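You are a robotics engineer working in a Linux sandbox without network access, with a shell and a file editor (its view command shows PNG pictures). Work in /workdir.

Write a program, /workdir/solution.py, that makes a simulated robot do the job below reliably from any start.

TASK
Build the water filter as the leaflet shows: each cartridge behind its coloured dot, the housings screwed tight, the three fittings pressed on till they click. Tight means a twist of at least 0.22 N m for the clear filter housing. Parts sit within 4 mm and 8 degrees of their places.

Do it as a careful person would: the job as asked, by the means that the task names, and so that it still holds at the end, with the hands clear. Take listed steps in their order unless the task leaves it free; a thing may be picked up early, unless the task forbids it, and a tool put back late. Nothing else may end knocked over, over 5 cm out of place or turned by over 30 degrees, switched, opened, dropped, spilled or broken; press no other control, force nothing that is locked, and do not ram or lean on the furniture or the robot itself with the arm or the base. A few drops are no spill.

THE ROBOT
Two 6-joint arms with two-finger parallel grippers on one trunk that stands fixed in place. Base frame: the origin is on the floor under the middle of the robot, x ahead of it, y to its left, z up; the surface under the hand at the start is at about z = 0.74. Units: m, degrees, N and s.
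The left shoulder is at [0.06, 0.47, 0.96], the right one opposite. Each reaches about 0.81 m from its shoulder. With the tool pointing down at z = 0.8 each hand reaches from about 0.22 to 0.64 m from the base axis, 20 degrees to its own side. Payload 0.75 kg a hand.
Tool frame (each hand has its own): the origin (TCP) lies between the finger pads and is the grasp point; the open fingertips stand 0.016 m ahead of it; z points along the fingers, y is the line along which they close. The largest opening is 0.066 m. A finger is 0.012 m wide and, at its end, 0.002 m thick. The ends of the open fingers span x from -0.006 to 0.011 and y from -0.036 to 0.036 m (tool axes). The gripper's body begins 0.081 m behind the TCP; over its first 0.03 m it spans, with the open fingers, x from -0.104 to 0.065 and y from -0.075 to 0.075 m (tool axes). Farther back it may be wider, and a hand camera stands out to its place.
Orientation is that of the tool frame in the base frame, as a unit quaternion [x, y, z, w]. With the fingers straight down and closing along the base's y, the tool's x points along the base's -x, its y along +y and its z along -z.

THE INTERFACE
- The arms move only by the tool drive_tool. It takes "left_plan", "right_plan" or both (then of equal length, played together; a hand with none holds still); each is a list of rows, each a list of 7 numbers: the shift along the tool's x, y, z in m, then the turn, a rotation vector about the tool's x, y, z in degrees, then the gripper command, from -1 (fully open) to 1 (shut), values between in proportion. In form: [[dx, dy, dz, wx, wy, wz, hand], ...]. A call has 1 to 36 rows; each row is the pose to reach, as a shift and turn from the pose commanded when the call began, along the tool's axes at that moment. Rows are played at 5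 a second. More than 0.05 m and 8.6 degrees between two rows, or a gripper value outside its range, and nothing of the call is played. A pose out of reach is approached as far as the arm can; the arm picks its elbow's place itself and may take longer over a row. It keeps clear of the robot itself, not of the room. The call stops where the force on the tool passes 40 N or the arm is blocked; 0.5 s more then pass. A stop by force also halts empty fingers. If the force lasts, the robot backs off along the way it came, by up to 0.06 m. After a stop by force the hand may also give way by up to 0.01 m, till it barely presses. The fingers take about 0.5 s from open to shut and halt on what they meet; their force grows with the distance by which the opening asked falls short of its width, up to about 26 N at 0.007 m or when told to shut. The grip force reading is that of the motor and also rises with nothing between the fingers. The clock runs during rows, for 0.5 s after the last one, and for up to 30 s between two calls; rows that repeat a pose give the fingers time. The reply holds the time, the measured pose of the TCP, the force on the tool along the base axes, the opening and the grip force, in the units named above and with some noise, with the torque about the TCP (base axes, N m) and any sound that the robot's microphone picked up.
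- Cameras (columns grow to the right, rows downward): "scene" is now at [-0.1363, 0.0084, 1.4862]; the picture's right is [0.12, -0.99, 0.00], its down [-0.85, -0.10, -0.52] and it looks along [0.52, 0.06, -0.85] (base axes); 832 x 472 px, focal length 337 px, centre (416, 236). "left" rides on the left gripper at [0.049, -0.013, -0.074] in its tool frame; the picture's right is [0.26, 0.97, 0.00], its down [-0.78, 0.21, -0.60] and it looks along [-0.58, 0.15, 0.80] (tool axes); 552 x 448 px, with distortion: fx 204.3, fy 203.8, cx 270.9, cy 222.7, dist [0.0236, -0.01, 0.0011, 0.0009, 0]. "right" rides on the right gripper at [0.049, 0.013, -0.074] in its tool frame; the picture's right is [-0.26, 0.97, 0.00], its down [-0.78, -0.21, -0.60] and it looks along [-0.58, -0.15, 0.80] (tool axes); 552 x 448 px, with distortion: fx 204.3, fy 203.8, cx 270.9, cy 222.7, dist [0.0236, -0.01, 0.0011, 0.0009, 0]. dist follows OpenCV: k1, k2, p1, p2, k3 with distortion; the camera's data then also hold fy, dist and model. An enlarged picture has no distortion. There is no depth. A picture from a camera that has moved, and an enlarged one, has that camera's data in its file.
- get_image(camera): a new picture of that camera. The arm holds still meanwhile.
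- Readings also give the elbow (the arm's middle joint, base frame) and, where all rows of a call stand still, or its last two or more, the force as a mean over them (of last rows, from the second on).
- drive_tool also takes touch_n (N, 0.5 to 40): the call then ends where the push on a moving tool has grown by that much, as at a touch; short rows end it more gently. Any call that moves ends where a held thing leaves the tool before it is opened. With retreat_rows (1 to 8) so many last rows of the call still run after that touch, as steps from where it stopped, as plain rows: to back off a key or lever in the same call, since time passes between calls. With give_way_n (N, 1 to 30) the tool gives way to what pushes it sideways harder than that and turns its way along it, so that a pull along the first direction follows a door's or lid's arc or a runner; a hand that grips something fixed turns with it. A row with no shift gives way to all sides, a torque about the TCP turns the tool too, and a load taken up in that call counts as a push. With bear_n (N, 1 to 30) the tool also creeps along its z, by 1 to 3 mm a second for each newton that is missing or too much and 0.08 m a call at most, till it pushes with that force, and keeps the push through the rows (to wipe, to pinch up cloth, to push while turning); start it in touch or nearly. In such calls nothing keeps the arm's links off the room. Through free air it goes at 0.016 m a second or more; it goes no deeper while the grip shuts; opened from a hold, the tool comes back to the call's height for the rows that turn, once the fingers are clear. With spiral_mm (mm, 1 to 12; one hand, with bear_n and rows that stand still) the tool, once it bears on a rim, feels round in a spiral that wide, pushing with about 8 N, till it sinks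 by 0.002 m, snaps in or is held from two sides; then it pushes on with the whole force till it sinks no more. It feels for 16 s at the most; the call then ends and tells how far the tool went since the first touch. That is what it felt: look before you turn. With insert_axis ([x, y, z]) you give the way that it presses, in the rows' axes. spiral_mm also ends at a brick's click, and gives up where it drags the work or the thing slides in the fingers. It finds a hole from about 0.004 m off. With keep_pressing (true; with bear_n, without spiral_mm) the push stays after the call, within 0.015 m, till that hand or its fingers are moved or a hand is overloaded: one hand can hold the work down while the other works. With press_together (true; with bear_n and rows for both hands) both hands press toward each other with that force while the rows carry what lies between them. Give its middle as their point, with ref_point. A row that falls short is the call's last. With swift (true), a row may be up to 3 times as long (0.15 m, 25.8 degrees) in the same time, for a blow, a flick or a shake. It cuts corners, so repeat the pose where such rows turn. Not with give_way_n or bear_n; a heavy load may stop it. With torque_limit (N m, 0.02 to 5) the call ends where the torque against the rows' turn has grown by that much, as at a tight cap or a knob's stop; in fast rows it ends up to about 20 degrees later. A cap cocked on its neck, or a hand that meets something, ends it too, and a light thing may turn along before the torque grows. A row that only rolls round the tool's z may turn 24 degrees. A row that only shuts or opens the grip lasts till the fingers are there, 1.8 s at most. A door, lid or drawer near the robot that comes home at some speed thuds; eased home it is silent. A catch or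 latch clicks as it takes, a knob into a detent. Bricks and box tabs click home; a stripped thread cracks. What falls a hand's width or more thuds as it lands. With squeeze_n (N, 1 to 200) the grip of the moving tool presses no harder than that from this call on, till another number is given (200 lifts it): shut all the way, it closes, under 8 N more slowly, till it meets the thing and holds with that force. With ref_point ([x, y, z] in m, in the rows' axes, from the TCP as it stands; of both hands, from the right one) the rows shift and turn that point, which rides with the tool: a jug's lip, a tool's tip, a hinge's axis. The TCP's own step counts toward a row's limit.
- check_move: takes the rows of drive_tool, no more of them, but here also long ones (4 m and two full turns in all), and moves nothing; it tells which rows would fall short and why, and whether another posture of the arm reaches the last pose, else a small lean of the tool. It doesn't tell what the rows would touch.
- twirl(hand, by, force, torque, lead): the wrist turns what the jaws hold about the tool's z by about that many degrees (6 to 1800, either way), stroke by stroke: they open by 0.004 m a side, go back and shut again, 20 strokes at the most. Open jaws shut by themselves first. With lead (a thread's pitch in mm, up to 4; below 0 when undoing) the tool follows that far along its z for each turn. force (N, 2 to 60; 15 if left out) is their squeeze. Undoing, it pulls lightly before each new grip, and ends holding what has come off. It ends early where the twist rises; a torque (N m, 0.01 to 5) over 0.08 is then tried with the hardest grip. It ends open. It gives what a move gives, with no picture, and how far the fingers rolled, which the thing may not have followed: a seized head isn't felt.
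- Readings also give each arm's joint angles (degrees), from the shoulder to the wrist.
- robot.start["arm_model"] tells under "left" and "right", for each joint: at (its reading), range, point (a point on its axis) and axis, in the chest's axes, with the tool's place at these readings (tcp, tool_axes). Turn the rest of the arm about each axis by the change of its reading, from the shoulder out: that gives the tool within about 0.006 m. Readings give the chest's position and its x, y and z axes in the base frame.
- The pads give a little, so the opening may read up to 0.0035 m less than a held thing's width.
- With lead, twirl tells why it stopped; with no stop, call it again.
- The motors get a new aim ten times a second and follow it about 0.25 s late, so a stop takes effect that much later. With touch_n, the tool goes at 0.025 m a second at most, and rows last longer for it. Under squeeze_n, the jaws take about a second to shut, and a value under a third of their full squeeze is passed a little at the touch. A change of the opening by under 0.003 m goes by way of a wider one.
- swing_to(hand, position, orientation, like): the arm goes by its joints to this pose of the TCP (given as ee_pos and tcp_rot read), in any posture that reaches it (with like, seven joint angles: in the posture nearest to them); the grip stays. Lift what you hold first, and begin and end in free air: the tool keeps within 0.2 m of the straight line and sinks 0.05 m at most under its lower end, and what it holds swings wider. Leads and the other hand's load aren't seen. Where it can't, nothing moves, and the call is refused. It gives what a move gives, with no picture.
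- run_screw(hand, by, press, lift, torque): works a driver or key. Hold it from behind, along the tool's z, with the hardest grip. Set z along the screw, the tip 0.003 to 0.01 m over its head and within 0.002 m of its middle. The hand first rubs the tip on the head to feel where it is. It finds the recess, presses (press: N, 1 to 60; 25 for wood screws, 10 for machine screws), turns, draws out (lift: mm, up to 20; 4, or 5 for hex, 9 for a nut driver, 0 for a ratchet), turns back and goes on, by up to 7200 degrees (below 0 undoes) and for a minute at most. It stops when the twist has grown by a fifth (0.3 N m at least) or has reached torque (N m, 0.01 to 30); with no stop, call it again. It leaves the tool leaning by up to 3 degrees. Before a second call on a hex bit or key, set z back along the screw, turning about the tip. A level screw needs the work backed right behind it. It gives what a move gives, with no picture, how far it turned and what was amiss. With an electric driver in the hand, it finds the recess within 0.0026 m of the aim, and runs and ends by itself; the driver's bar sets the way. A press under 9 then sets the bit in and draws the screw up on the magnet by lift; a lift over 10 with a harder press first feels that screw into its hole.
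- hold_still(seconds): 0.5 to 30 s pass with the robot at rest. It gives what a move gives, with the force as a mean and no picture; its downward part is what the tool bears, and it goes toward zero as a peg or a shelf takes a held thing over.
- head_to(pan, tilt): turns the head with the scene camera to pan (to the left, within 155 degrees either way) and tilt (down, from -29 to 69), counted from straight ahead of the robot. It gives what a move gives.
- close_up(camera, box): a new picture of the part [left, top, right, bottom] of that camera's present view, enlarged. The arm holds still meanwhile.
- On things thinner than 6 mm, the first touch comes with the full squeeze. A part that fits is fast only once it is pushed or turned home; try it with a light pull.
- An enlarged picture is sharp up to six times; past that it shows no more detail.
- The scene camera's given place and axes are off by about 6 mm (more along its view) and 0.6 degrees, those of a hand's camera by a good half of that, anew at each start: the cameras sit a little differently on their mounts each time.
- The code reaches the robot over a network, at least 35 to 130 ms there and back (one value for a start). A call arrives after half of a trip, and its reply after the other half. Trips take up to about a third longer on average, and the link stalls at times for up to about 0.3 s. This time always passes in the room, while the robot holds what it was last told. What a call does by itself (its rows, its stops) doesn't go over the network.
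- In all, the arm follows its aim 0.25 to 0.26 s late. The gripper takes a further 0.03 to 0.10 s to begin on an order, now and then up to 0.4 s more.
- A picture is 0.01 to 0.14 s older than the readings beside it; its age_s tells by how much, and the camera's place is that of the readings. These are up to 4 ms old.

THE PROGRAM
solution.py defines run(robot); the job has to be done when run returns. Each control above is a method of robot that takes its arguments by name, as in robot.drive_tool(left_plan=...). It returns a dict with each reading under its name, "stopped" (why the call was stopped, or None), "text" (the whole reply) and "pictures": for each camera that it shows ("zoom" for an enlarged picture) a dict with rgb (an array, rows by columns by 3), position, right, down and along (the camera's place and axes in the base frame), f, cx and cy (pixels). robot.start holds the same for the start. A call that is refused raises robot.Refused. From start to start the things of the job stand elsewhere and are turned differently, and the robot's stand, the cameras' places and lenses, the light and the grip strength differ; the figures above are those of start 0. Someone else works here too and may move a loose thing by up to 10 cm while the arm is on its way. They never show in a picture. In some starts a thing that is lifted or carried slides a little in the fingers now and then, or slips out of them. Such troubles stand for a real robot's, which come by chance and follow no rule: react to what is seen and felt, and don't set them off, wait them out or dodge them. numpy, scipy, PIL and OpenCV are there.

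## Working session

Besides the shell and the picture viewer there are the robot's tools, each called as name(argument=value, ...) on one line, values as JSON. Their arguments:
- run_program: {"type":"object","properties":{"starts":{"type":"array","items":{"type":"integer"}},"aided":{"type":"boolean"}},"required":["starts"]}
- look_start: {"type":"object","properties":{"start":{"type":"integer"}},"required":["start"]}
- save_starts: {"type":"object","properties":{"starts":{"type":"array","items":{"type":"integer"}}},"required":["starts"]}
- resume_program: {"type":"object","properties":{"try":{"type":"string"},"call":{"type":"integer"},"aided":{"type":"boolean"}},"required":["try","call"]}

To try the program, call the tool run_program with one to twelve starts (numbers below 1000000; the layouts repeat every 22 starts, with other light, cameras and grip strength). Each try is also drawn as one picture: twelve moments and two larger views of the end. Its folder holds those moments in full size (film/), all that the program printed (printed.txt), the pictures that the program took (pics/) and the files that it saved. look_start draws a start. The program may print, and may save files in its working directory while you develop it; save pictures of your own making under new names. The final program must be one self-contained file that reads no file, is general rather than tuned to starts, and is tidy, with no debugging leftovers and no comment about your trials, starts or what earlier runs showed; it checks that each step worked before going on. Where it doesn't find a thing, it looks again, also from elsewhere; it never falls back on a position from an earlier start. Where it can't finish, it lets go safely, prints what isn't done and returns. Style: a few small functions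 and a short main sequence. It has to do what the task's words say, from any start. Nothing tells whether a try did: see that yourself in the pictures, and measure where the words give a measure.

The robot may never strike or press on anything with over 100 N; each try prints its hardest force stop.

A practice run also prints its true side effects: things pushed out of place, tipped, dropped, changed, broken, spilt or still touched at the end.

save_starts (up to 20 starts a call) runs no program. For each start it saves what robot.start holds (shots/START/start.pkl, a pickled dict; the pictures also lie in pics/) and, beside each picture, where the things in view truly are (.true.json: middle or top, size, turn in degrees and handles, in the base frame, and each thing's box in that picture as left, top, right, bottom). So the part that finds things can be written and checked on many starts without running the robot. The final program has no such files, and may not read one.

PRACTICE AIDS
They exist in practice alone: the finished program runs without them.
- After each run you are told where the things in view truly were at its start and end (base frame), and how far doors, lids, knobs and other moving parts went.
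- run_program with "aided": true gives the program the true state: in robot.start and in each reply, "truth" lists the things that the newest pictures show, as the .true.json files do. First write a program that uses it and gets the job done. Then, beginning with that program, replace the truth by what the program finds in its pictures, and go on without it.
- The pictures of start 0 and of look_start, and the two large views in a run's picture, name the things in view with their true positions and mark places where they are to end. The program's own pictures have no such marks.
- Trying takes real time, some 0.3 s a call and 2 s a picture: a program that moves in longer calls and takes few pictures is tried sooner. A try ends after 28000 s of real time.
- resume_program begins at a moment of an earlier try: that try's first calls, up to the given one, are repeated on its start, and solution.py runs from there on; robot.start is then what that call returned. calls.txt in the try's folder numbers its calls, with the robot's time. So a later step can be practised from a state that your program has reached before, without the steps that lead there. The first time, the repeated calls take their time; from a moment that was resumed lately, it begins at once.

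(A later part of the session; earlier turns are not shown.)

```bash
cd /workdir && cat src/80_handle.py src/90_run.py; cat mk.sh; cat dev/h.py; cat dev/watch.py
```

```text
# ---------------------------------------------------------------- handling parts

TIGHT, PITCH = 0.3, 0.002
ON_THREAD, SCREWED_HOME = 0.0395, 0.034
AWKWARD = 14


def seat_pose(seat):
    return (seat.host.pose() if seat.host else np.eye(4)) @ frame(seat.at, UP * (seat.yaw or 0))


def plan(bench, parts, seat):
    """The next move toward filling the seat: straight there, to a spot to be gripped anew, or a neighbour out of the way."""
    goal, own = seat_pose(seat), own_costs(seat.shape)
    sources = {part: bench.station_costs(part, part.foot(), 0.05) for part in parts}
    target = bench.station_costs(parts[0], goal[:3, 3], seat.clearance + 0.02)

    def last_leg(pose, source):
        turn = None if seat.yaw is None else yaw_of(goal) - yaw_of(pose)
        return cheapest(carry_costs(source, own, yaw_of(pose), target), bench.arms, turn)

    moves = [Move(*last_leg(part.pose(), sources[part]), part, seat) for part in parts]
    part = min(parts, key=lambda part: (sources[part] + TILTS[:, None]).min())
    if min(move.cost for move in moves) > AWKWARD:
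        moves += stopovers(bench, part, lambda pose, stop: last_leg(pose, stop)[0] + 4)
    if min(move.cost for move in moves) > 2 * AWKWARD:
        moves = clearings(bench, part, part.foot() if sources[part].min() >= target.min() else goal[:3, 3]) or moves
    move = min(moves, key=lambda move: move.cost)
    if not np.isfinite(move.cost):
        raise Setback(f"no way is found to carry the {seat.shape.name}")
    return move


def stopovers(bench, part, cost_after):
    """The moves that put the part down elsewhere on the table."""
    moves, yaw = [], yaw_of(part.pose())
    source, own = bench.station_costs(part, part.foot(), 0.05), own_costs(part.shape)
    for spot in free_spots(bench, part) if np.isfinite(source).any() else ():
        stop = bench.station_costs(part, spot, 0.05)
        costs = carry_costs(source, own, yaw, stop)
        for turn in AZIMUTHS[::2] if part.shape.tubes else [None]:
            cost, grasp = cheapest(costs, bench.arms, turn)
            pose = frame(spot, UP * (yaw + grasp.turn))
            if np.isfinite(cost) and bench.gap(apply(raised(pose, 0.02), part.shape.hull), [part]).min() > 0.015:
                moves.append(Move(cost + cost_after(pose, stop), grasp, part, Seat(part.shape, None, spot, yaw_of(pose), 0, 0, 0)))
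    return moves


def clearings(bench, part, place):
    """The moves that take the most hindering neighbour away from a place, and not next to other things."""
    others = [other for other in bench.loose() if other is not part]
    for neighbour in sorted(others, key=lambda other: norm((other.foot() - place)[:2]) - other.shape.height)[:3]:
        shunned = [place] * 5 + [thing.foot() for thing in bench.known() if thing is not neighbour]
        moves = stopovers(bench, neighbour, lambda pose, _: 12 * np.exp(-norm((shunned - pose[:3, 3])[:, :2], axis=1) / 0.06).sum())
        if moves:
            return moves


def free_spots(bench, part):
    """The roomiest places to put a part down."""
    spots = bench.spots(0.01, part.shape.radius + 0.015, WELL_WITHIN, [part])
    return peaks(spots, bench.gap(spots + UP * 0.005, [part]) + bench.gap(spots + UP * 0.09, [part]), 0.045, 20, 0)


def pick(bench, part, grasp):
    arm, shape = grasp.arm, part.shape

    def above(height):
        return raised(grasp_poses(part.foot(), shape, [grasp.azimuth], [grasp.tilt])[0, 0], height)

    top, flat = shape.height - shape.grip_height, shape.height < 0.015
    arm.opening = opening_for(shape)
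    bench.travel(arm, above(top + 0.045))
    for height, tolerance in ((min(top + 0.012, 0.03), 0.003), (0.004 * flat, 0.0012)):
        if not bench.look_for(arm.camera, part, deviations(2, 2 * bool(shape.tubes)) * UPRIGHT):
            part.forget()
            raise Setback(f"the {shape.name} is not where it was")
        arm.lower(above(height), PINCH, tolerance)
    if flat:
        arm.bear(1)
    arm.grip(0)
    nudge = deviations(np.array([1.5, 1.5, 0.3]), np.array([0.7, 0.7, 3 * bool(shape.tubes)]))
    if abs(arm.width + 0.001 - shape.grip_width) > 0.003 or not bench.look_for(arm.camera, part, nudge, 3 * nudge):
        raise Setback(f"the {shape.name} is not in the fingers")
    part.hand_to(arm)
    arm.lift(0.02, 0.01)


def check_hold(bench, part):
    """See how the part lies in the fingers now, as it may have slid."""
    arm, slide = part.carrier, deviations(1, np.array([1.5, 1.5, 1.5 * bool(part.shape.tubes)]))
    if arm.width < part.shape.grip_width - 0.006 or not bench.look_for(arm.camera, part, slide, 4 * slide):
        raise Setback(f"the {part.shape.name} has slipped")


def insert(bench, part, seat, yaw):
    """Bring the held part over its seat and press it in; tells whether it went home."""
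    arm, local = part.carrier, frame(seat.at, UP * yaw)

    def above(height):
        return raised(seat.host.pose() @ local, height) @ inv(part.local())

    def look_at_seat():
        bench.base.loosen(deviations(0.4, 0.15) * UPRIGHT)
        for thing in dict.fromkeys([seat.host, bench.base]):
            bench.look(arm.camera, thing)
        check_hold(bench, part)

    bench.travel(arm, above(seat.clearance + 0.022))
    look_at_seat()
    if seat.clearance > 0.1:
        arm.lower(above(seat.clearance + 0.006), part.local()[:3, 3], 0.002)
        arm.lower(above(seat.clearance - 0.03))
    arm.lower(above(seat.entry + 0.009), part.local()[:3, 3])
    look_at_seat()
    arm.lower(above(seat.entry + 0.004), part.local()[:3, 3], 0.001)
    clicked = arm.bear(seat.force, spiral_mm=4)
    bench.base.loosen(deviations(1, 0.5) * UPRIGHT)
    short = (part.pose() - seat.host.pose() @ local)[2, 3]
    if seat.shape.name in STUBS and not clicked and short < 0.005:
        clicked = arm.bear(2 * seat.force)
    return clicked if seat.shape.name in STUBS else short < max(0.3 * seat.entry, 0.002)


def let_go(arm, part, carrier):
    arm.grip(opening_for(part.shape))
    part.hand_to(carrier)
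    arm.lift(min(part.shape.height - part.shape.grip_height, 0.03) + 0.02, 0.008)


def set_down(bench, part, pose):
    arm = part.carrier
    bench.travel(arm, raised(pose, 0.03) @ inv(part.local()))
    check_hold(bench, part)
    arm.lower(raised(pose, 0.005) @ inv(part.local()), part.local()[:3, 3], 0.003)
    arm.bear(2)
    foot, yaw = part.pose()[:3, 3], yaw_of(part.pose())
    let_go(arm, part, None)
    part.put(frame((*foot[:2], TABLE), UP * yaw), deviations(3, 4 * bool(part.shape.tubes)) * UPRIGHT)


def mount(bench, part, grasp, seat):
    """Put the held part on its seat, let go, and see that it sits there."""
    arm, yaw = grasp.arm, yaw_of(part.pose()) + grasp.turn - yaw_of(seat.host.pose()) if seat.yaw is None else seat.yaw
    if not any(insert(bench, part, seat, yaw) for _ in range(3)):
        raise Setback(f"the {part.shape.name} does not go home")
    let_go(arm, part, seat.host)
    bench.look(arm.camera, bench.base)
    seen = bench.look_for(arm.camera, part, deviations(1.5, np.array([1.5, 1.5, 3 * bool(part.shape.tubes)])))
    miss = difference(part.local(), frame(seat.at, UP * yaw))
    if not seen or norm(miss[:3]) > 0.003 or norm(miss[3:]) > radians(6):
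        raise Setback(f"the {part.shape.name} does not sit right")
    part.put(frame(seat.at, UP * (yaw + miss[5])), deviations(0.5, 0.4) * FIXED_YAW, seat.host)
    part.seated = True


def plan_strokes(bench, housing):
    """The arm, the tilt and the azimuths, clockwise from above, of the best strokes round a housing."""
    costs, options = bench.station_costs(housing, housing.foot(), 0.02) + TILTS[:, None] / 0.3, []
    for count in range(3, 11):
        window = np.array([np.roll(costs, k, 2) for k in range(count + 1)])
        cost, grasp = cheapest((window.mean(0) + 40 / count)[..., None], bench.arms)
        options.append((cost, grasp.arm, grasp.tilt, grasp.azimuth - AZIMUTHS[:count + 1]))
    cost, *best = min(options, key=lambda option: option[0])
    if not np.isfinite(cost):
        raise Setback("there is no room to turn the housing")
    return best


def stroke(arm, axis, angle):
    """Grip, turn clockwise about the upright axis till the twist is tight, and open; tells the turn and the stop."""
    arm.grip(0)
    start = arm.pose()
    turns = np.linspace(0, -angle, int(angle / radians(5)) + 1)[1:]
    stopped = arm.follow([frame(axis, UP * turn) @ frame(-axis) @ start for turn in turns], 0.04, torque_limit=TIGHT)
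    turned = wrapped(yaw_of(start) - yaw_of(arm.pose()))
    arm.grip(OPEN)
    return turned, stopped


def screw(bench, housing):
    arm, tilt, azimuths = plan_strokes(bench, housing)

    def grips(height):
        return raised(grasp_poses(housing.foot(), HOUSING, azimuths, [tilt])[0], height)

    arm.opening = OPEN
    bench.park()
    bench.travel(arm, grips(0.04)[0])
    stalls = 0
    for _ in range(60):
        bench.base.loosen(deviations(1, 0.4) * UPRIGHT)
        bench.look(arm.camera, housing)
        arm.lower(grips(0)[0], PINCH, 0.002)
        turned, stopped = stroke(arm, housing.foot(), azimuths[0] - azimuths[-1])
        housing.anchor[2, 3] = max(housing.anchor[2, 3] - PITCH * turned / (2 * np.pi), SCREWED_HOME)
        arm.follow(grips(0.022)[max(steps_of(turned + 0.2) - 1, 0)::-1], 0.04)
        stalls = stalls + 1 if stopped and turned < radians(15) else 0
        if stalls == 2:
            return
    raise Setback("the housing does not come tight")


# ---------------------------------------------------------------- the job

def recover(bench):
    """After a setback: put down what is held, and take the hands clear."""
    for arm, attempt in product(bench.arms, range(4)):
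        try:
            for part in bench.held(arm):
                if arm.width < part.shape.grip_width - 0.006 or attempt == 3:
                    part.forget()
                else:
                    spot = sorted(free_spots(bench, part), key=lambda spot: norm(spot - part.foot()))[attempt]
                    set_down(bench, part, frame(spot, UP * yaw_of(part.pose())))
            if arm.opening < OPEN:
                arm.grip(OPEN)
            bench.park([arm])
        except Setback as trouble:
            print("setback:", trouble)


def install(bench, seat):
    """Get a part of the seat's shape onto the seat, in several tries if need be."""
    for _ in range(10):
        try:
            move = plan(bench, find(bench, seat.shape), seat)
            pick(bench, move.part, move.grasp)
            if move.seat is seat:
                mount(bench, move.part, move.grasp, seat)
                return move.part
            set_down(bench, move.part, seat_pose(move.seat))
        except Setback as trouble:
            print("setback:", trouble)
            recover(bench)
    raise Setback(f"the {seat.shape.name} is not in place")


def build(bench):
    base, bosses = bench.base, [1, 0, 2]
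    for k in bosses:
        install(bench, Seat(RING, base, (*BOSSES[k], 0.028), None, 0.015, 0.027, 3))
    order = cartridge_order(bench)
    cartridges = [install(bench, Seat(order[k], base, (*BOSSES[k], 0.0435), None, 0.0115, 0.012, 6)) for k in bosses]
    for cartridge in cartridges:
        install(bench, Seat(CAP, cartridge, (0, 0, 0.0943), None, 0.006, 0.006, 6))
    for k in bosses:
        screw(bench, install(bench, Seat(HOUSING, base, (*BOSSES[k], ON_THREAD), None, 0.0035, 0.111, 6)))
    for shape, yaw in ((ELBOW, np.pi / 2), (KNOB, None), (SPOUT, -np.pi / 2)):
        install(bench, Seat(shape, base, (*STUBS[shape.name], 0.028), yaw, 0.012, 0.012, 12))


def run(robot):
    bench = Bench(robot)
    try:
        bench.park()
        find_base(bench)
        for arm in bench.arms:
            calibrate(bench, arm)
        build(bench)
        print("The water filter is built.")
    except Setback as trouble:
        print("Not done:", trouble)
    recover(bench)
#!/bin/sh
cat src/*.py dev/h.py "$@" > solution.py && python3 -m py_compile solution.py

# ---- experiment helpers
import pickle, time
from PIL import Image
np.set_printoptions(precision=2, suppress=True, linewidth=170)
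def mm(v): return np.round(np.array(v) * ([1000] * 3 + [57.3] * 3)[:len(v)], 1)
def draw(pic, model, pose, name):
    px, n, c, _ = linearise(pic, model, pose, np.eye(6)[:, :1]); im = pic.rgb.copy(); im[pic.usable == 0] *= 0.8; im[pic.usable == 0, 2] += 30
    im = im.clip(0, 255).astype(np.uint8)
    if len(px):
        o, s = pic.nearest_edges(px, n, c, 2)
        for p, oo, ss in zip(px, o, s): cv2.circle(im, tuple(np.round(p).astype(int).tolist()), 1, (0, 220, 0) if abs(oo) < 1 and ss > .3 else (255, 0, 255), -1)
    Image.fromarray(im).save(name, quality=88)
def extra(r): return [l[:250] for l in r['text'].split('\n') if not l.startswith(('clock', 'left_', 'right_', 'chest', 'head pan', 'left joints', 'right joints', 'truth'))]
import traceback, base64, zlib
FILE = []; FITS = []; MOVES = []; N = [0, 0, 0]; LAST = {}
def log(*a):
    if not FILE: FILE.append(open('log.txt', 'w'))
    print('#%d' % N[1], *a, file=FILE[0], flush=True)
def brief(a, tag=''):
    r = a.reply; log(tag, 't%.0f' % r['clock'], mm(a.pose()[:3, 3]), 'F', r[a.side + '_force'], 'M', r[a.side + '_moment'], 'w', a.width, extra(r))
class Spy:
    def __init__(s, robot): s.robot = robot; s.start = robot.start; s.Refused = robot.Refused
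    def __getattr__(s, name):
        def call(**kw):
            N[1] += 1; r = getattr(s.robot, name)(**kw); LAST['r'] = r
            if kw.get('camera') == 'scene' and 'truth' in r: LAST['truth'] = r['truth']
            e = [l for l in extra(r) if not l.startswith('stops so far')]
            if e and name not in ('close_up', 'get_image'): log('   ', name, [l.replace('; the commanded pose is now the measured one', ' C=M').replace('approached as far as the arm can', '').replace('it sank and bears again, or is held from two sides', 'sank')[:150] for l in e])
            return r
        return call
_fit = fit
def fit(picture, model, pose, spread):
    f = _fit(picture, model, pose, spread); LAST['f'] = f, spread; return f
_observe = Bench.observe
def observe(self, camera, picture, body, model):
    before = body.pose(); ok = _observe(self, camera, picture, body, model); f, spread = LAST['f']; N[0] += 1
    name = body.shape.name if hasattr(body, 'shape') else 'fingers'
    draw(picture, model, f.pose, 'fit%03d_%s.jpg' % (N[0], name.replace(' ', '_')))
    FITS.append(dict(n=N[0], call=N[1], name=name, cam=picture.pose, f=picture.focal, c=picture.centre, usable=np.packbits(picture.usable), prior=before, pose=f.pose, spread=spread, q=f.quality, count=f.count, camera=camera.name, hand=camera.arm.pose() if camera.arm else None))
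    log('  fit%d' % N[0], camera.name, name, 'OK' if ok else 'BAD', 'q%.2f' % f.quality, 'n%d' % f.count, 'chi%.1f' % norm(f.unknowns), mm(difference(f.pose, before)))
    return ok
Bench.observe = observe
_lower = Arm.lower
def lower(self, pose, point=PINCH, tolerance=1.0):
    n = N[1]; _lower(self, pose, point, tolerance); miss = apply(self.pose(), point) - apply(pose, point)
    MOVES.append(dict(call=N[1], n=N[1] - n, miss=miss, tol=tolerance, angles=self.angles))
    if tolerance < 0.0015 or N[1] - n > 6: log('  lower x%d' % (N[1] - n), mm(miss), np.degrees(self.angles).round())
Arm.lower = lower
def dump(): pickle.dump((FITS, MOVES), open('log.pkl', 'wb'))
def truth_text(T, names, every=False): return [(t['name'][:5], *t['centre'], t['yaw'], t['tilt']) for t in T if any(n in t['name'] for n in names) and (every or t['foot_top_z'][0] > 0.745 or t['tilt'] or 'base' in t['name'])]
def show(robot, *names):
    if 'truth' in LAST: log('  truth', truth_text(robot.get_image(camera='scene')['truth'], names))
def hook(name, before=None, after=None, owner=None):
    old = getattr(owner, name) if owner else globals()[name]
    def new(*a, **k):
        if before: before(*a)
        r = old(*a, **k)
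        if after: after(r, *a)
        return r
    setattr(owner, name, new) if owner else globals().__setitem__(name, new)
def print(*a, **k):
    import builtins; builtins.print(*a, **k)
    if 'file' not in k: log('PRINT', *a)
def logged(name):
    old = globals()[name]
    def new(*a):
        t = time.time(); r = old(*a); LAST[name] = r, time.time() - t; return r
    globals()[name] = new
_cheapest = cheapest
def plan_after(r, b, parts, seat):
    cost, g, part, goal = r; c = b.station_costs(part, part.foot(), 0.05)[b.arms.index(g.arm), steps_of(g.tilt * 2), steps_of(g.azimuth)]
    log('PLAN', part.shape.name, 'direct' if goal is seat else 'RELAY %s' % mm(goal.at), g.arm.side, np.degrees(g[1:]).round(), mm(part.foot()), 'pick cost %.1f of %.1f' % (c, cost))
hook('plan', after=plan_after)
hook('pick', after=lambda r, b, p, g: log('in hand', mm(apply(p.local(), (0, 0, p.shape.grip_height))), g.arm.width))
def bear_before(a, force, *r):
    for p in LAST['b'].held(a): log('  bear', force, 'foot in base', mm(apply(inv(LAST['b'].base.pose()), p.pose()[:3, 3])))
def bear_after(r, a, force, *x):
    for p in LAST['b'].held(a): log('  sunk', mm(apply(inv(LAST['b'].base.pose()), p.pose()[:3, 3])), a.force, a.width)
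hook('bear', bear_before, bear_after, Arm)
hook('put', before=lambda p, anchor, spread, carrier=None: carrier and log('  sits', mm(difference(p.local(), anchor))), owner=Thing)
hook('forget', before=lambda p: log('FORGET', p.shape.name, mm(p.pose()[:3, 3])), owner=Thing)
hook('judge', after=lambda r, pic, sh, pose, bl: (r[0] < 0.32 or pic.focal > 1100) and log('  judge', sh.name, '%.2f' % r[0], mm(r[1][:2, 3]), '%.0f' % np.degrees(yaw_of(r[1])), 'f%d' % pic.focal))
hook('plan_strokes', after=lambda r, b, h: log('STROKES', r[0].side, np.degrees(r[1]).round(), np.degrees(r[2][[0, -1]]).round()))
def stroke_after(r, a, axis, angle):
    LAST['turn'] = LAST.get('turn', 0) + np.degrees(r[0]); T = truth_text(a.robot.get_image(camera='scene')['truth'], ['housing', 'base']) if 'truth' in LAST and WATCH else ''
    log('  stroke %.0f sum %.0f' % (np.degrees(r[0]), LAST['turn']), bool(r[1]), T and [t[1:] for t in T if t[0] == 'water' or norm(np.array(t[1:3]) - axis[:2]) < .03])
hook('stroke', after=stroke_after)
hook('cartridge_order', before=lambda b: log('DOTS', *b.dots))
WATCH = False; STATE = None; DONE = []
def save_state(b):
    things = [b.base] + b.parts; owners = things + b.arms
    start = dict(b.start0, pictures={k: dict(v, rgb=np.zeros(v['rgb'].shape, np.uint8)) for k, v in b.start0['pictures'].items()}, truth=None)
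    s = dict(start=start, mean=b.belief.mean, cov=b.belief.covariance, done=list(DONE), origin=b.origin, dots=b.dots, call=N[1],
             things=[(t.anchor, owners.index(t.carrier) if t.carrier else None, t.seated, t.sureness) for t in things], arms=[(a.lead, a.opening, a.command) for a in b.arms],
             cams=[(c.given, c.white, dict(c.lens, rgb=np.zeros(c.lens['rgb'].shape, np.uint8))) for c in [b.head] + [a.camera for a in b.arms]])
    open('state%02d_call%d.txt' % (len(DONE), N[1]), 'w').write('STATE = %r\n' % base64.b64encode(zlib.compress(pickle.dumps(s))))
def restore(robot):
    s = pickle.loads(zlib.decompress(base64.b64decode(STATE))); now = robot.start; robot.start = s['start']; b = Bench(robot); things = [b.base] + b.parts; owners = things + b.arms
    for a, v in zip(b.arms, s['arms']): a.read(now); a.lead, a.opening, a.command = v
    b.belief.mean, b.belief.covariance, b.origin, b.dots = s['mean'], s['cov'], s['origin'], s['dots']
    for t, (anchor, k, seated, sure) in zip(things, s['things']): t.anchor, t.carrier, t.seated, t.sureness = anchor, None if k is None else owners[k], seated, sure
    for c, v in zip([b.head] + [a.camera for a in b.arms], s['cams']): c.given, c.white, c.lens = v
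    LAST['skip'] = s['done']; N[1] = s['call']; return b
def step(name):
    old = globals()[name]
    def new(b, what):
        if len(DONE) < len(LAST.get('skip', [])): DONE.append(LAST['skip'][len(DONE)]); return DONE[-1] is not None and b.parts[DONE[-1]]
        if len(DONE) >= STOP: raise Setback('dev stop')
        save_state(b); LAST['turn'] = 0; log('STEP', len(DONE), name, what.shape.name, 'real %.0f s' % (time.time() - LAST['t0'])); r = old(b, what); DONE.append(r and b.parts.index(r)); dump(); show(b.robot, what.shape.name, 'base'); return r
    globals()[name] = new
STOP = 99; step('install'); step('screw')
def init_after(r, b, robot): LAST['b'] = b; b.start0 = robot.start
hook('__init__', after=init_after, owner=Bench)
_run = run
def run(robot):
    LAST['t0'] = time.time()
    try:
        if STATE:
            b = restore(Spy(robot))
            try: build(b)
            except Setback as e: print('Not done:', e)
            recover(b)
        else: _run(Spy(robot))
    except Exception: log(traceback.format_exc()); raise
    finally: dump(); log('END real %.0f s' % (time.time() - LAST['t0']))
WATCH = True
```

```bash
cd /workdir && ls runs/022_start7 | grep -v '^fit' | head -50; head -30 runs/022_start7/calls.txt; tail -5 runs/022_start7/calls.txt; grep -E 'PLAN|PRINT|BAD|STEP|END' runs/022_start7/log.txt | cut -c1-200 | head -120
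```

```text
calls.txt
film
film.png
log.pkl
log.txt
pics
printed.txt
solution.py
state00_call44.txt
state01_call157.txt
state02_call193.txt
state03_call259.txt
state04_call292.txt
state05_call323.txt
state06_call362.txt
state07_call399.txt
state08_call437.txt
state09_call470.txt
state10_call508.txt
state11_call611.txt
state12_call648.txt
state13_call749.txt
state14_call783.txt
state15_call886.txt
state16_call980.txt
state17_call1015.txt
1 0.8 s drive_tool
2 2.9 s swing_to
3 4.7 s drive_tool
4 5.5 s drive_tool
5 7.3 s swing_to
6 9.1 s drive_tool
7 10.3 s head_to
8 10.4 s get_image
9 10.6 s close_up
10 14.3 s close_up
11 16.5 s drive_tool
12 18.4 s swing_to
13 20.8 s drive_tool
14 21.8 s drive_tool
15 22.6 s drive_tool
16 22.7 s close_up
17 24.9 s drive_tool
18 25.7 s drive_tool
19 25.8 s close_up
20 26.3 s close_up
21 28.1 s drive_tool
22 29.4 s swing_to
23 31.4 s drive_tool
24 31.5 s close_up
25 33.4 s drive_tool
26 35.4 s swing_to
27 37.2 s drive_tool
28 38.0 s drive_tool
29 39.8 s swing_to
30 42.2 s drive_tool
1368 2415.6 s close_up
1369 2417.2 s drive_tool
1370 2418.2 s drive_tool
1371 2420.5 s swing_to
1372 2422.3 s drive_tool
#44 STEP 0 install ring real 69 s
#60 PLAN ring direct left [ 25. 190. 120.] [245.9 124.8 740. ] pick cost 2.3 of 5.8
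#89   fit18 left ring BAD q0.04 n364 chi1.4 [-0.8 -0.5  0.5  1.5  0.2  0. ]
#100   fit23 left ring BAD q0.05 n355 chi2.9 [ 1.6 -1.1 -2.1  1.3 -1.3 -0.1]
#100   fit24 left ring BAD q0.17 n338 chi2.9 [ -4.8  -1.3  -1.7   3.9 -15.9   0.1]
#100 PRINT setback: the ring has slipped
#104   fit25 left ring BAD q0.13 n333 chi2.5 [ -1.5  -0.1  -1.6   3.4 -15.2   0.2]
#104   fit26 left ring BAD q0.13 n341 chi1.8 [ -2.4  -0.5  -2.    3.4 -14.6   0.1]
#104 PRINT setback: the ring has slipped
#108   fit27 left ring BAD q0.04 n346 chi2.0 [  0.1  -0.5  -2.    4.2 -16.6   0.1]
#108   fit28 left ring BAD q0.04 n351 chi1.7 [  1.1   1.8  -1.9   4.6 -16.7   0.1]
#108 PRINT setback: the ring has slipped
#112   fit29 left ring BAD q0.04 n343 chi1.6 [ -0.2  -0.3  -2.1   4.3 -17.    0.1]
#119 PRINT setback: the hand does not get where it should
#126 PLAN ring direct left [ 25. 180. 130.] [266.2 264.9 740. ] pick cost 2.6 of 6.0
#157 STEP 1 install ring real 424 s
#161 PLAN ring direct left [  0. 330. 340.] [270.4 145.7 740. ] pick cost 1.9 of 3.9
#193 STEP 2 install ring real 533 s
#197 PLAN ring direct left [ 35. 340. 310.] [358.  238.8 740. ] pick cost 4.1 of 9.0
#214 PRINT setback: it found no way there; nothing moved
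#216 PRINT setback: it found no way there; nothing moved
#230 PLAN ring direct left [ 35.  50. 240.] [307.4 192.9 740. ] pick cost 2.6 of 7.5
#259 STEP 3 install black cartridge real 787 s
#263 PLAN black cartridge direct left [ 20.  40. 270.] [374.1 169.1 740. ] pick cost 0.5 of 2.2
#292 STEP 4 install white cartridge real 853 s
#296 PLAN white cartridge direct left [  0. 320. 350.] [443.2 184.6 740. ] pick cost 0.2 of 0.9
#323 STEP 5 install green cartridge real 929 s
#327 PLAN green cartridge direct left [ 30.  60. 240.] [434.2 277.5 740. ] pick cost 0.6 of 4.6
#362 STEP 6 install end piece real 1021 s
#366 PLAN end piece direct left [ 25. 200. 110.] [250.2  45.5 740. ] pick cost 1.5 of 5.5
#399 STEP 7 install end piece real 1144 s
#403 PLAN end piece direct left [ 20. 300.  20.] [340.8 -21.9 740. ] pick cost 3.4 of 7.0
#437 STEP 8 install end piece real 1267 s
#441 PLAN end piece direct left [ 45. 210. 100.] [232.   -5.4 740. ] pick cost 2.9 of 8.7
#458   fit115 left base BAD q0.00 n0 chi0.0 [ 0. -0.  0.  0.  0.  0.]
#470 STEP 9 install housing real 1377 s
#474 PLAN housing direct left [ 25. 290.  20.] [308.1 -92.3 740. ] pick cost 0.4 of 2.7
#508 STEP 10 screw housing real 1506 s
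#611 STEP 11 install housing real 1880 s
#615 PLAN housing direct right [ 40. 110. 310.] [ 449.2 -300.9  740. ] pick cost 0.7 of 6.0
#631   fit147 right base BAD q0.00 n0 chi0.0 [-0.  0.  0.  0.  0.  0.]
#637   fit149 right base BAD q0.00 n0 chi0.0 [ 0. -0.  0.  0.  0.  0.]
#646   fit151 right base BAD q0.00 n0 chi0.0 [0. 0. 0. 0. 0. 0.]
#648 STEP 12 screw housing real 1989 s
#749 STEP 13 install housing real 2353 s
#753 PLAN housing direct right [15. 30. 10.] [ 475.7 -200.4  740. ] pick cost 0.2 of 1.9
#783 STEP 14 screw housing real 2457 s
#886 STEP 15 install elbow real 2794 s
#890 PLAN elbow RELAY [ 473.3 -294.1  740. ] right [  0.  30. 320.] [ 372.5 -298.5  740. ] pick cost 0.5 of 16.4
#912 PLAN elbow direct right [ 40. 300. 102.] [ 473.2 -294.   740. ] pick cost 0.8 of 9.7
#942 PRINT setback: the elbow does not sit right
#947 PLAN elbow direct left [40. 40.  2.] [384.8 102.3 768.1] pick cost 1.2 of 9.5
#980 STEP 16 install knob real 3028 s
#984 PLAN knob direct right [ 35. 150. 200.] [ 311.  -285.7  740. ] pick cost 1.3 of 4.5
#1015 STEP 17 install spout real 3102 s
#1019 PLAN spout direct right [ 10. 350.   7.] [ 259.7 -202.9  740. ] pick cost 2.4 of 7.0
#1025   fit220 right spout BAD q0.06 n174 chi0.6 [-0.6  1.2 -0.2  0.   0.  -0.2]
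#1025 PRINT setback: the spout is not where it was
#1062 PLAN spout direct left [ 50. 260.  92.] [575.4 220.1 740. ] pick cost 1.1 of 5.7
#1066   fit224 left spout BAD q0.11 n98 chi2.5 [  8.5   2.3  -0.1   0.   -0.1 -11.3]
#1066 PRINT setback: the spout is not where it was
#1100 PLAN spout RELAY [259.   63.4 740. ] left [ 55. 260. 340.] [563.5 218.3 740. ] pick cost 1.1 of 13.6
#1104   fit228 left spout BAD q0.11 n125 chi4.2 [-10.  -12.    0.4  -0.1   0.1 -17.1]
#1104 PRINT setback: the spout is not where it was
#1139 PLAN spout RELAY [259.   63.4 740. ] left [ 55. 260. 340.] [564.8 218.4 740. ] pick cost 1.1 of 13.6
#1143   fit232 left spout BAD q0.08 n125 chi4.1 [-11.  -11.2   0.9  -0.1   0.1 -16.4]
#1143 PRINT setback: the spout is not where it was
#1180 PLAN spout RELAY [259.   63.4 740. ] left [ 55. 260. 340.] [566.3 218.2 740. ] pick cost 1.1 of 13.7
#1184   fit236 left spout BAD q0.08 n125 chi4.3 [-11.9 -11.5   0.2  -0.1   0.1 -17.5]
#1184 PRINT setback: the spout is not where it was
#1220 PLAN spout RELAY [259.   63.4 740. ] left [ 55. 260. 340.] [566.  218.6 740. ] pick cost 1.1 of 13.7
#1224   fit240 left spout BAD q0.12 n123 chi1.0 [-4.  -2.7  0.3 -0.   0.1 -0.3]
#1224 PRINT setback: the spout is not where it was
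#1260 PLAN spout RELAY [259.   63.4 740. ] left [ 55. 260. 340.] [546.8 218.5 740. ] pick cost 1.0 of 13.4
#1264   fit244 left spout BAD q0.10 n137 chi3.2 [  5.1 -12.9   2.   -0.1  -0.2  -3.8]
#1264 PRINT setback: the spout is not where it was
#1296 PLAN spout RELAY [259.   63.4 740. ] left [ 55. 260. 340.] [570.7 218.3 740. ] pick cost 1.1 of 13.7
#1300   fit248 left spout BAD q0.09 n127 chi1.6 [-0.7 -6.3  1.2 -0.1 -0.1  2.9]
#1300 PRINT setback: the spout is not where it was
#1331 PLAN spout RELAY [259.   63.4 740. ] left [ 55. 260. 340.] [565.5 218.3 740. ] pick cost 1.1 of 13.7
#1335   fit252 left spout BAD q0.11 n121 chi0.8 [-3.5 -1.6 -0.3 -0.   0.   1.1]
#1335 PRINT setback: the spout is not where it was
#1366 PLAN spout RELAY [259.   63.4 740. ] left [ 55. 260. 340.] [565.8 218.4 740. ] pick cost 1.1 of 13.7
#1370   fit256 left spout BAD q0.10 n129 chi4.4 [-11.3 -11.7   0.7  -0.1   0.1 -18.3]
#1370 PRINT setback: the spout is not where it was
#1374 PRINT Not done: the spout is not in place
#1374 END real 4277 s
```

View /workdir/start0/pics/000_scene.png

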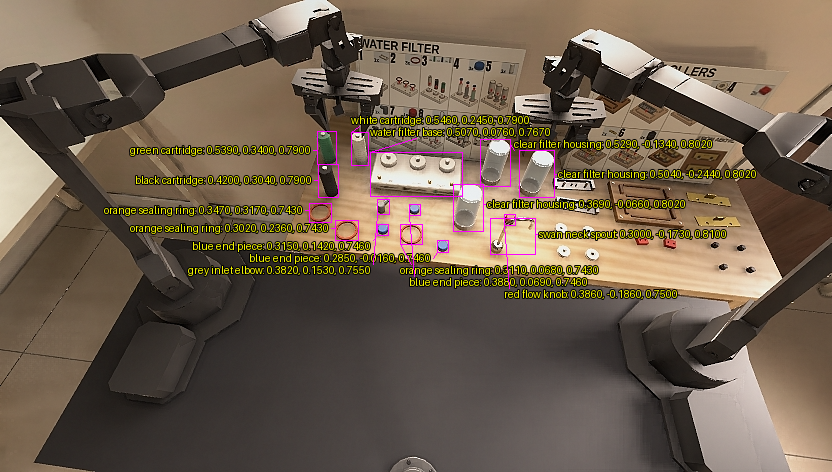

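```bash
cd /workdir && awk -F'[# ]' '$2>=60 && $2<=160' runs/022_start7/log.txt | grep -v judge | cut -c1-220
```

```text
#60 PLAN ring direct left [ 25. 190. 120.] [245.9 124.8 740. ] pick cost 2.3 of 5.8
#64   fit10 left ring OK q0.69 n336 chi0.4 [ 0.7 -0.6 -0.7 -0.2 -0.  -0. ]
#66   fit11 left ring OK q0.66 n411 chi0.7 [-0.2 -0.2 -0.4 -0.1 -0.1 -0. ]
#70   lower x4 [ 0.  -0.2  0.8] [-51.  47.  91. -26.  56. 138.]
#73   fit12 left ring OK q0.72 n72 chi1.5 [-1.4 -0.9  0.7 -0.2 -0.4  0. ]
#74 in hand [ 3.2  0.6 14.6] 0.0568
#78   fit13 left base OK q0.31 n355 chi0.7 [ 0.1  1.  -0.9  0.2 -0.1 -0. ]
#79   fit14 left ring OK q0.59 n376 chi1.9 [1.1 0.8 1.7 1.  0.8 0. ]
#81   fit15 left base OK q0.27 n297 chi1.1 [-0.4 -0.6  0.5 -0.1 -0.1 -0. ]
#82   fit16 left ring OK q0.57 n368 chi0.1 [ 0.   0.   0.   0.   0.1 -0. ]
#83   lower x1 [0.  0.6 0.7] [-50.  61.  54.   2.  40.   1.]
#83   bear 3 foot in base [22.   0.6 47.7]
#84     drive_tool ['the left tool went since the first touch: [-0.0003, 0.0008, -0.0061]', 'stopped in row 6 (left hand): sank C=M']
#84   sunk [22.5  1.  33.4] [-1.4  2.1  0.4] 0.0568
#88   fit17 left base OK q0.30 n353 chi3.2 [-3.   4.2 -1.1  0.1 -0.   0.9]
#89   fit18 left ring BAD q0.04 n364 chi1.4 [-0.8 -0.5  0.5  1.5  0.2  0. ]
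#89   fit19 left ring OK q0.57 n358 chi2.9 [  1.1   0.3   0.3   4.  -17.3   0.2]
#91   fit20 left base OK q0.31 n263 chi1.2 [-0.3  1.1  0.6 -0.2  0.1  0.1]
#92   fit21 left ring OK q0.46 n235 chi0.3 [ 0.3  0.1  0.1 -0.  -0.1  0. ]
#94   lower x2 [0.3 0.  2.1] [-50.  54.  75.  17.   7. -15.]
#94   bear 3 foot in base [22.3  0.  49.1]
#95     drive_tool ['the left tool went since the first touch: [-0.004, 0.0042, -0.0071]', 'stopped in row 6 (left hand): sank C=M']
#95   sunk [19.   4.5 32.6] [-1.5  0.6  2. ] 0.0568
#99   fit22 left base OK q0.22 n336 chi4.3 [-4.1  6.  -1.7 -0.3  0.3  0.3]
#100   fit23 left ring BAD q0.05 n355 chi2.9 [ 1.6 -1.1 -2.1  1.3 -1.3 -0.1]
#100   fit24 left ring BAD q0.17 n338 chi2.9 [ -4.8  -1.3  -1.7   3.9 -15.9   0.1]
#100 PRINT setback: the ring has slipped
#104   fit25 left ring BAD q0.13 n333 chi2.5 [ -1.5  -0.1  -1.6   3.4 -15.2   0.2]
#104   fit26 left ring BAD q0.13 n341 chi1.8 [ -2.4  -0.5  -2.    3.4 -14.6   0.1]
#104 PRINT setback: the ring has slipped
#108   fit27 left ring BAD q0.04 n346 chi2.0 [  0.1  -0.5  -2.    4.2 -16.6   0.1]
#108   fit28 left ring BAD q0.04 n351 chi1.7 [  1.1   1.8  -1.9   4.6 -16.7   0.1]
#108 PRINT setback: the ring has slipped
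#111     drive_tool ["left hand out of reach, : row 13 (row 13: the arm would meet the robot's body; short by 0.008 m and 0.0 degrees)"]
#112   fit29 left ring BAD q0.04 n343 chi1.6 [ -0.2  -0.3  -2.1   4.3 -17.    0.1]
#112   fit30 left ring OK q0.22 n339 chi1.5 [ -5.2  -0.6  -1.7   4.  -15.9   0.1]
#113     drive_tool ["left hand out of reach, : row 1 (row 1: the arm would meet the robot's body; short by 0.01 m and 2.0 degrees)"]
#114     drive_tool ["left hand out of reach, : row 1 (row 1: the arm would meet the robot's body; short by 0.011 m and 2.0 degrees)"]
#115     drive_tool ["left hand out of reach, : row 1 (row 1: the arm would meet the robot's body; short by 0.011 m and 2.0 degrees)"]
#116     drive_tool ["left hand out of reach, : row 1 (row 1: the arm would meet the robot's body; short by 0.011 m and 2.0 degrees)"]
#117     drive_tool ["left hand out of reach, : row 1 (row 1: the arm would meet the robot's body; short by 0.011 m and 2.0 degrees)"]
#118     drive_tool ["left hand out of reach, : row 1 (row 1: the arm would meet the robot's body; short by 0.01 m and 2.0 degrees)"]
#119     drive_tool ["left hand out of reach, : row 1 (row 1: the arm would meet the robot's body; short by 0.011 m and 2.0 degrees)"]
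#119 PRINT setback: the hand does not get where it should
#119 FORGET ring [276.8 135.3 803.9]
#124 FORGET end piece [233.3  -6.6 740. ]
#126 PLAN ring direct left [ 25. 180. 130.] [266.2 264.9 740. ] pick cost 2.6 of 6.0
#130   fit31 left ring OK q0.67 n340 chi0.4 [ 0.8 -0.6 -0.4  0.1 -0.1 -0. ]
#132   fit32 left ring OK q0.65 n420 chi0.7 [-0.5 -0.1  0.1 -0.2  0.   0. ]
#135   lower x3 [0.2 0.4 0.1] [-35.  39. 109. -17.  53. 159.]
#138   fit33 left ring OK q0.63 n366 chi0.9 [ 0.7  0.4  0.1 -0.5 -0.1  0. ]
#139 in hand [ 4.7  0.1 14.1] 0.0567
#143   fit34 left base OK q0.29 n345 chi3.8 [-4.5  4.4 -0.3 -0.   0.   0.9]
#144   fit35 left ring OK q0.60 n367 chi0.3 [ 0.3 -0.  -0.1 -0.1  0.1 -0. ]
#146   fit36 left base OK q0.27 n299 chi1.1 [-0.5  0.6  0.2 -0.  -0.1  0.1]
#147   fit37 left ring OK q0.57 n365 chi0.1 [-0.   0.  -0.   0.1  0.   0. ]
#151   lower x4 [ 0.2 -1.2  0.7] [-50.  58.  59.   0.  37.  -0.]
#151   bear 3 foot in base [22.1 -1.2 47.7]
#152     drive_tool ['the left tool went since the first touch: [-0.0002, 0.0014, -0.0122]', 'stopped in row 6 (left hand): sank C=M']
#152   sunk [22.2 -0.  28.9] [-0.8  1.2  1.4] 0.0565
#155   fit38 left base OK q0.31 n322 chi0.8 [-0.6  0.6 -0.  -0.  -0.1  0.2]
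#156   fit39 left ring OK q0.63 n189 chi1.2 [ 0.9 -1.3 -1.1 -0.1  0.3 -0. ]
#156   sits [-0.  -0.1 -0.3  0.1  0.4 -0. ]
#157   truth [('water', 0.439, 0.004, 0.767, -87.0, 0), ('orang', 0.461, 0.004, 0.771, 138.0, 0)]
#157 STEP 1 install ring real 424 s
```

```bash
cd /workdir && python3 dev/ins.py runs/022_start7 | cut -c1-200 | head -60; python3 dev/ins.py runs/022_start2 | cut -c1-200 | head -40; cat dev/ins.py; cat dev/m.py
```

```text
runs/022_start7
#60 ring l 25 190 120 |at 22 0.6 47.7 went -0.3 0.8 -6.1 to 22.5 1 33.4 |at 22.3 0 49.1 went -4 4.2 -7.1 to 19 4.5 32.6 !! ring has slipped !! ring has slipped !! ring has slipped !! hand does not get
#126 ring l 25 180 130 |at 22.1 -1.2 47.7 went -0.2 1.4 -12.2 to 22.2 -0 28.9 sits -0 -0.1 -0.3 0.1 0.4 -0
#161 ring l 0 330 340 |at 21.4 82 47.7 went 0.7 0.5 -12.2 to 22.2 82.6 28.9 sits 0.3 0.2 -0 -0.2 0.5 -0
#197 ring l 35 340 310 !! setback: it found no way there; nothing moved !! setback: it found no way there; nothing moved |at -121.6 197.3 4.4 to -120.7 197.5 1.4
#230 ring l 35 50 240 |at 21.5 -82.8 46.9 went -2.7 3.6 -0.2 NOSINK to 19.9 -80 28.4 sits -0.6 -1 -0.6 0.2 -0.4 0
#263 black l 20 40 270 |at 23 -0.4 61.4 went 0.7 -1.1 -8.6 to 24.5 -2.3 44.7 sits -1.8 -1.5 -0.6 0.6 -0.7 0
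#296 white l 0 320 350 |at 21.8 83.6 58 went -1.2 1.7 -1.4 NOSINK to 23.5 81.9 44.3 sits -0.4 0.3 2.7 -0.5 -0.6 -0
#327 green l 30 60 240 |at 23.9 -83.8 59.1 went -2.8 2.2 -11.7 to 24.3 -89 44.5 sits 1 2.2 1.1 2.6 -1.3 0
#366 end p l 25 200 110 |at 21.2 1.1 150 went 0.7 -1.3 -0.7 NOSINK to 23.5 -1.8 136.9 sits -0.1 -1.1 -0.8 -0.3 0.2 0
#403 end p l 20 300 20 |at 22.3 84.1 150.7 went 0.5 -0.5 -0.5 NOSINK to 24.1 81.8 137.3 sits 1.2 -1.6 -1.4 0.1 -0.1 0
#441 end p l 45 210 100 |at 21.1 -82.5 148.8 went 0.5 -0.8 -0.3 NOSINK to 23.5 -84.7 137.4 sits -0.9 -1.3 -0.6 0.9 -1.4 0
#474 housi l 25 290 20 |at 22.1 0.4 47.1 went -0.9 1.9 -0.6 NOSINK to 23.8 -1.7 39.8 sits 0.5 0.7 0 0.2 0.3 -0
#615 housi r 40 110 310 |at 22 82.4 46 went -1.4 0.7 -2 to 24.2 87.7 39.6 sits -1.5 2 -0.3 0.2 0.1 -0
#753 housi r 15 30 10 |at 21.5 -82.2 45.5 went -0.8 -1 -0.6 NOSINK to 23.1 -81.3 38.2 sits 0 0.2 -1.4 0.1 0.1 0
#890 elbow> r 0 30 320 |at 31.1 -300.7 5.4 to 31.6 -300.3 -0.4
#912 elbow r 40 300 102 |at -42.9 100.1 44.6 went -4.1 -3.2 -0.5 snap to -45.6 98.7 27.5 !! elbow does not sit right
#947 elbow l 40 40 2 |at -40.8 99.7 43.8 went -1.6 0 -9.6 snap to -42.1 99.7 27.9 sits -0.3 2.6 0 0.1 0 0
#984 knob r 35 150 200 |at -41.9 -40.8 43.8 went -0.4 -0.2 -1 snap to -41.6 -40.2 27.8 sits 0.1 0.6 -1.3 -0 -0.3 0
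#1019 spout r 10 350 7 !! spout is not where it was
#1062 spout l 50 260 92 !! spout is not where it was
#1100 spout> l 55 260 340 !! spout is not where it was
#1139 spout> l 55 260 340 !! spout is not where it was
#1180 spout> l 55 260 340 !! spout is not where it was
#1220 spout> l 55 260 340 !! spout is not where it was
#1260 spout> l 55 260 340 !! spout is not where it was
#1296 spout> l 55 260 340 !! spout is not where it was
#1331 spout> l 55 260 340 !! spout is not where it was
#1366 spout> l 55 260 340 !! spout is not where it was !! Not done: the spout is not in place
runs/022_start2
#60 ring l 30 230 80 |at 21.3 0.5 45 went -2.1 2.7 -0.3 NOSINK to 20.7 1.8 28.9 sits 0.9 0.7 -0.5 -0.2 0.3 -0
#95 ring l 15 50 270 |at 21.9 83.5 45.8 went -0.3 -0.8 0 NOSINK to 21 82.5 28.2 sits 0.4 0.5 -0.4 0.1 -0.4 -0
#128 ring l 45 70 230 |at 21.8 -81.9 45.5 went -1.1 1.6 -0.2 NOSINK to 20.7 -81.5 27.9 sits -1.2 -0.4 -0.5 0.1 -0.2 0
#162 black l 30 50 270 |at 22.3 -0.1 61.4 went -0.7 0.2 -0.9 NOSINK to 22.4 -0.8 42.9 sits -0.9 -0.9 -0.7 0.1 -0.2 -0
#194 white l 25 350 330 |at 22.6 82.3 59.7 went 0.7 -0.9 -8.2 to 24.7 81.9 45.1 sits -0.4 1.1 0.6 0.1 -1.2 -0
#224 green l 45 300 10 |at 22 -82.9 58.4 went 0.1 0.4 -0.5 NOSINK to 23.1 -84.1 43.9 sits 0.1 0.6 -0.1 -1 -0.4 -0
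#259 end p l 30 260 60 |at 21.7 0.4 148.9 went 0.8 -0.5 -1 NOSINK to 23.7 -1.6 138.4 sits -0.3 -2.5 -1.2 1.2 0.3 -0
#292 end p l 20 340 340 |at 21.2 83.9 148.2 went -3.1 1.5 -0.1 NOSINK to 19.5 84.2 137.4 !! end piece does not sit right
#326 end p l 25 0 320 !! end piece is not in the fingers
#342 end p l 25 330 350 !! end piece is not in the fingers
#357 end p l 25 330 350 !! end piece is not where it was
#366 end p l 40 290 350 |at 21.5 82.6 148.2 to 15.6 81.3 66 !! end piece does not sit right
#403 end p l 20 340 340 !! end piece is not where it was
#448 housi> r 40 90 340 |at -191.7 151.4 6.4 to -191 151.9 1.6
#511 spout> l 5 300 40 |at -50.9 260.7 7.1 to -50.3 259.9 1.1
#576 housi> r 0 40 350 |at -101.1 -297.4 7.2 to -100.9 -297.3 1.2
#639 housi> r 10 350 30 |at 19 -277.7 8.2 to 19.9 -277.1 0.7 !! Not done: the end piece is not in place
# compact insertion statistics from logs
import sys,re
for d in sys.argv[1:]:
    out=[];cur=''
    for l in open(d+'/log.txt'):
        l=l.rstrip(); n=l.split()[0] if l else ''
        v=lambda s:' '.join('%g'%float(x) for x in re.findall(r'-?\d+\.?\d*(?:e-?\d+)?',s))
        if ' PLAN ' in l:
            out.append(cur); m=re.search(r'PLAN (.*?) (direct|RELAY.*?\]) (\w+) \[(.*?)\]',l); cur='%s %s%s %s %s'%(n,m[1][:5],'' if m[2]=='direct' else '>',m[3][0],v(m[4]))
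        elif ' bear ' in l and 'foot' in l: cur+=' |at '+v(l.split('base')[1]); seen=True
        elif 'first touch' in l and ' |at' in cur: cur+=' went '+' '.join('%g'%round(float(x)*1000,1) for x in re.search(r'touch: \[(.*?)\]',l)[1].split(','))+(' snap' if 'snap' in l else '')+('' if 'sank' in l else ' NOSINK')
        elif ' sunk ' in l: cur+=' to '+v(l.split('[')[1].split(']')[0])
        elif ' sits ' in l: cur+=' sits '+v(l.split('[')[1])
        elif 'PRINT' in l: cur+=' !!'+l.split('PRINT')[1].replace(' setback: the','')
    print(d); print('\n'.join(out[1:]+[cur]))
import sys,glob
from PIL import Image, ImageDraw
# montage: out cols scale files...
out,cols,sc=sys.argv[1],int(sys.argv[2]),float(sys.argv[3]); fs=sys.argv[4:]
ims=[Image.open(f).convert('RGB') for f in fs]
ims=[i.resize((int(i.width*sc),int(i.height*sc)),Image.LANCZOS) if sc!=1 else i for i in ims]
w=max(i.width for i in ims);h=max(i.height for i in ims)
W=Image.new('RGB',(w*cols,h*((len(ims)+cols-1)//cols)))
for j,i in enumerate(ims):
    W.paste(i,((j%cols)*w,(j//cols)*h)); ImageDraw.Draw(W).text(((j%cols)*w+3,(j//cols)*h+2),fs[j].split('/')[-1][:-4],fill=(255,255,0))
W.save(out)
```

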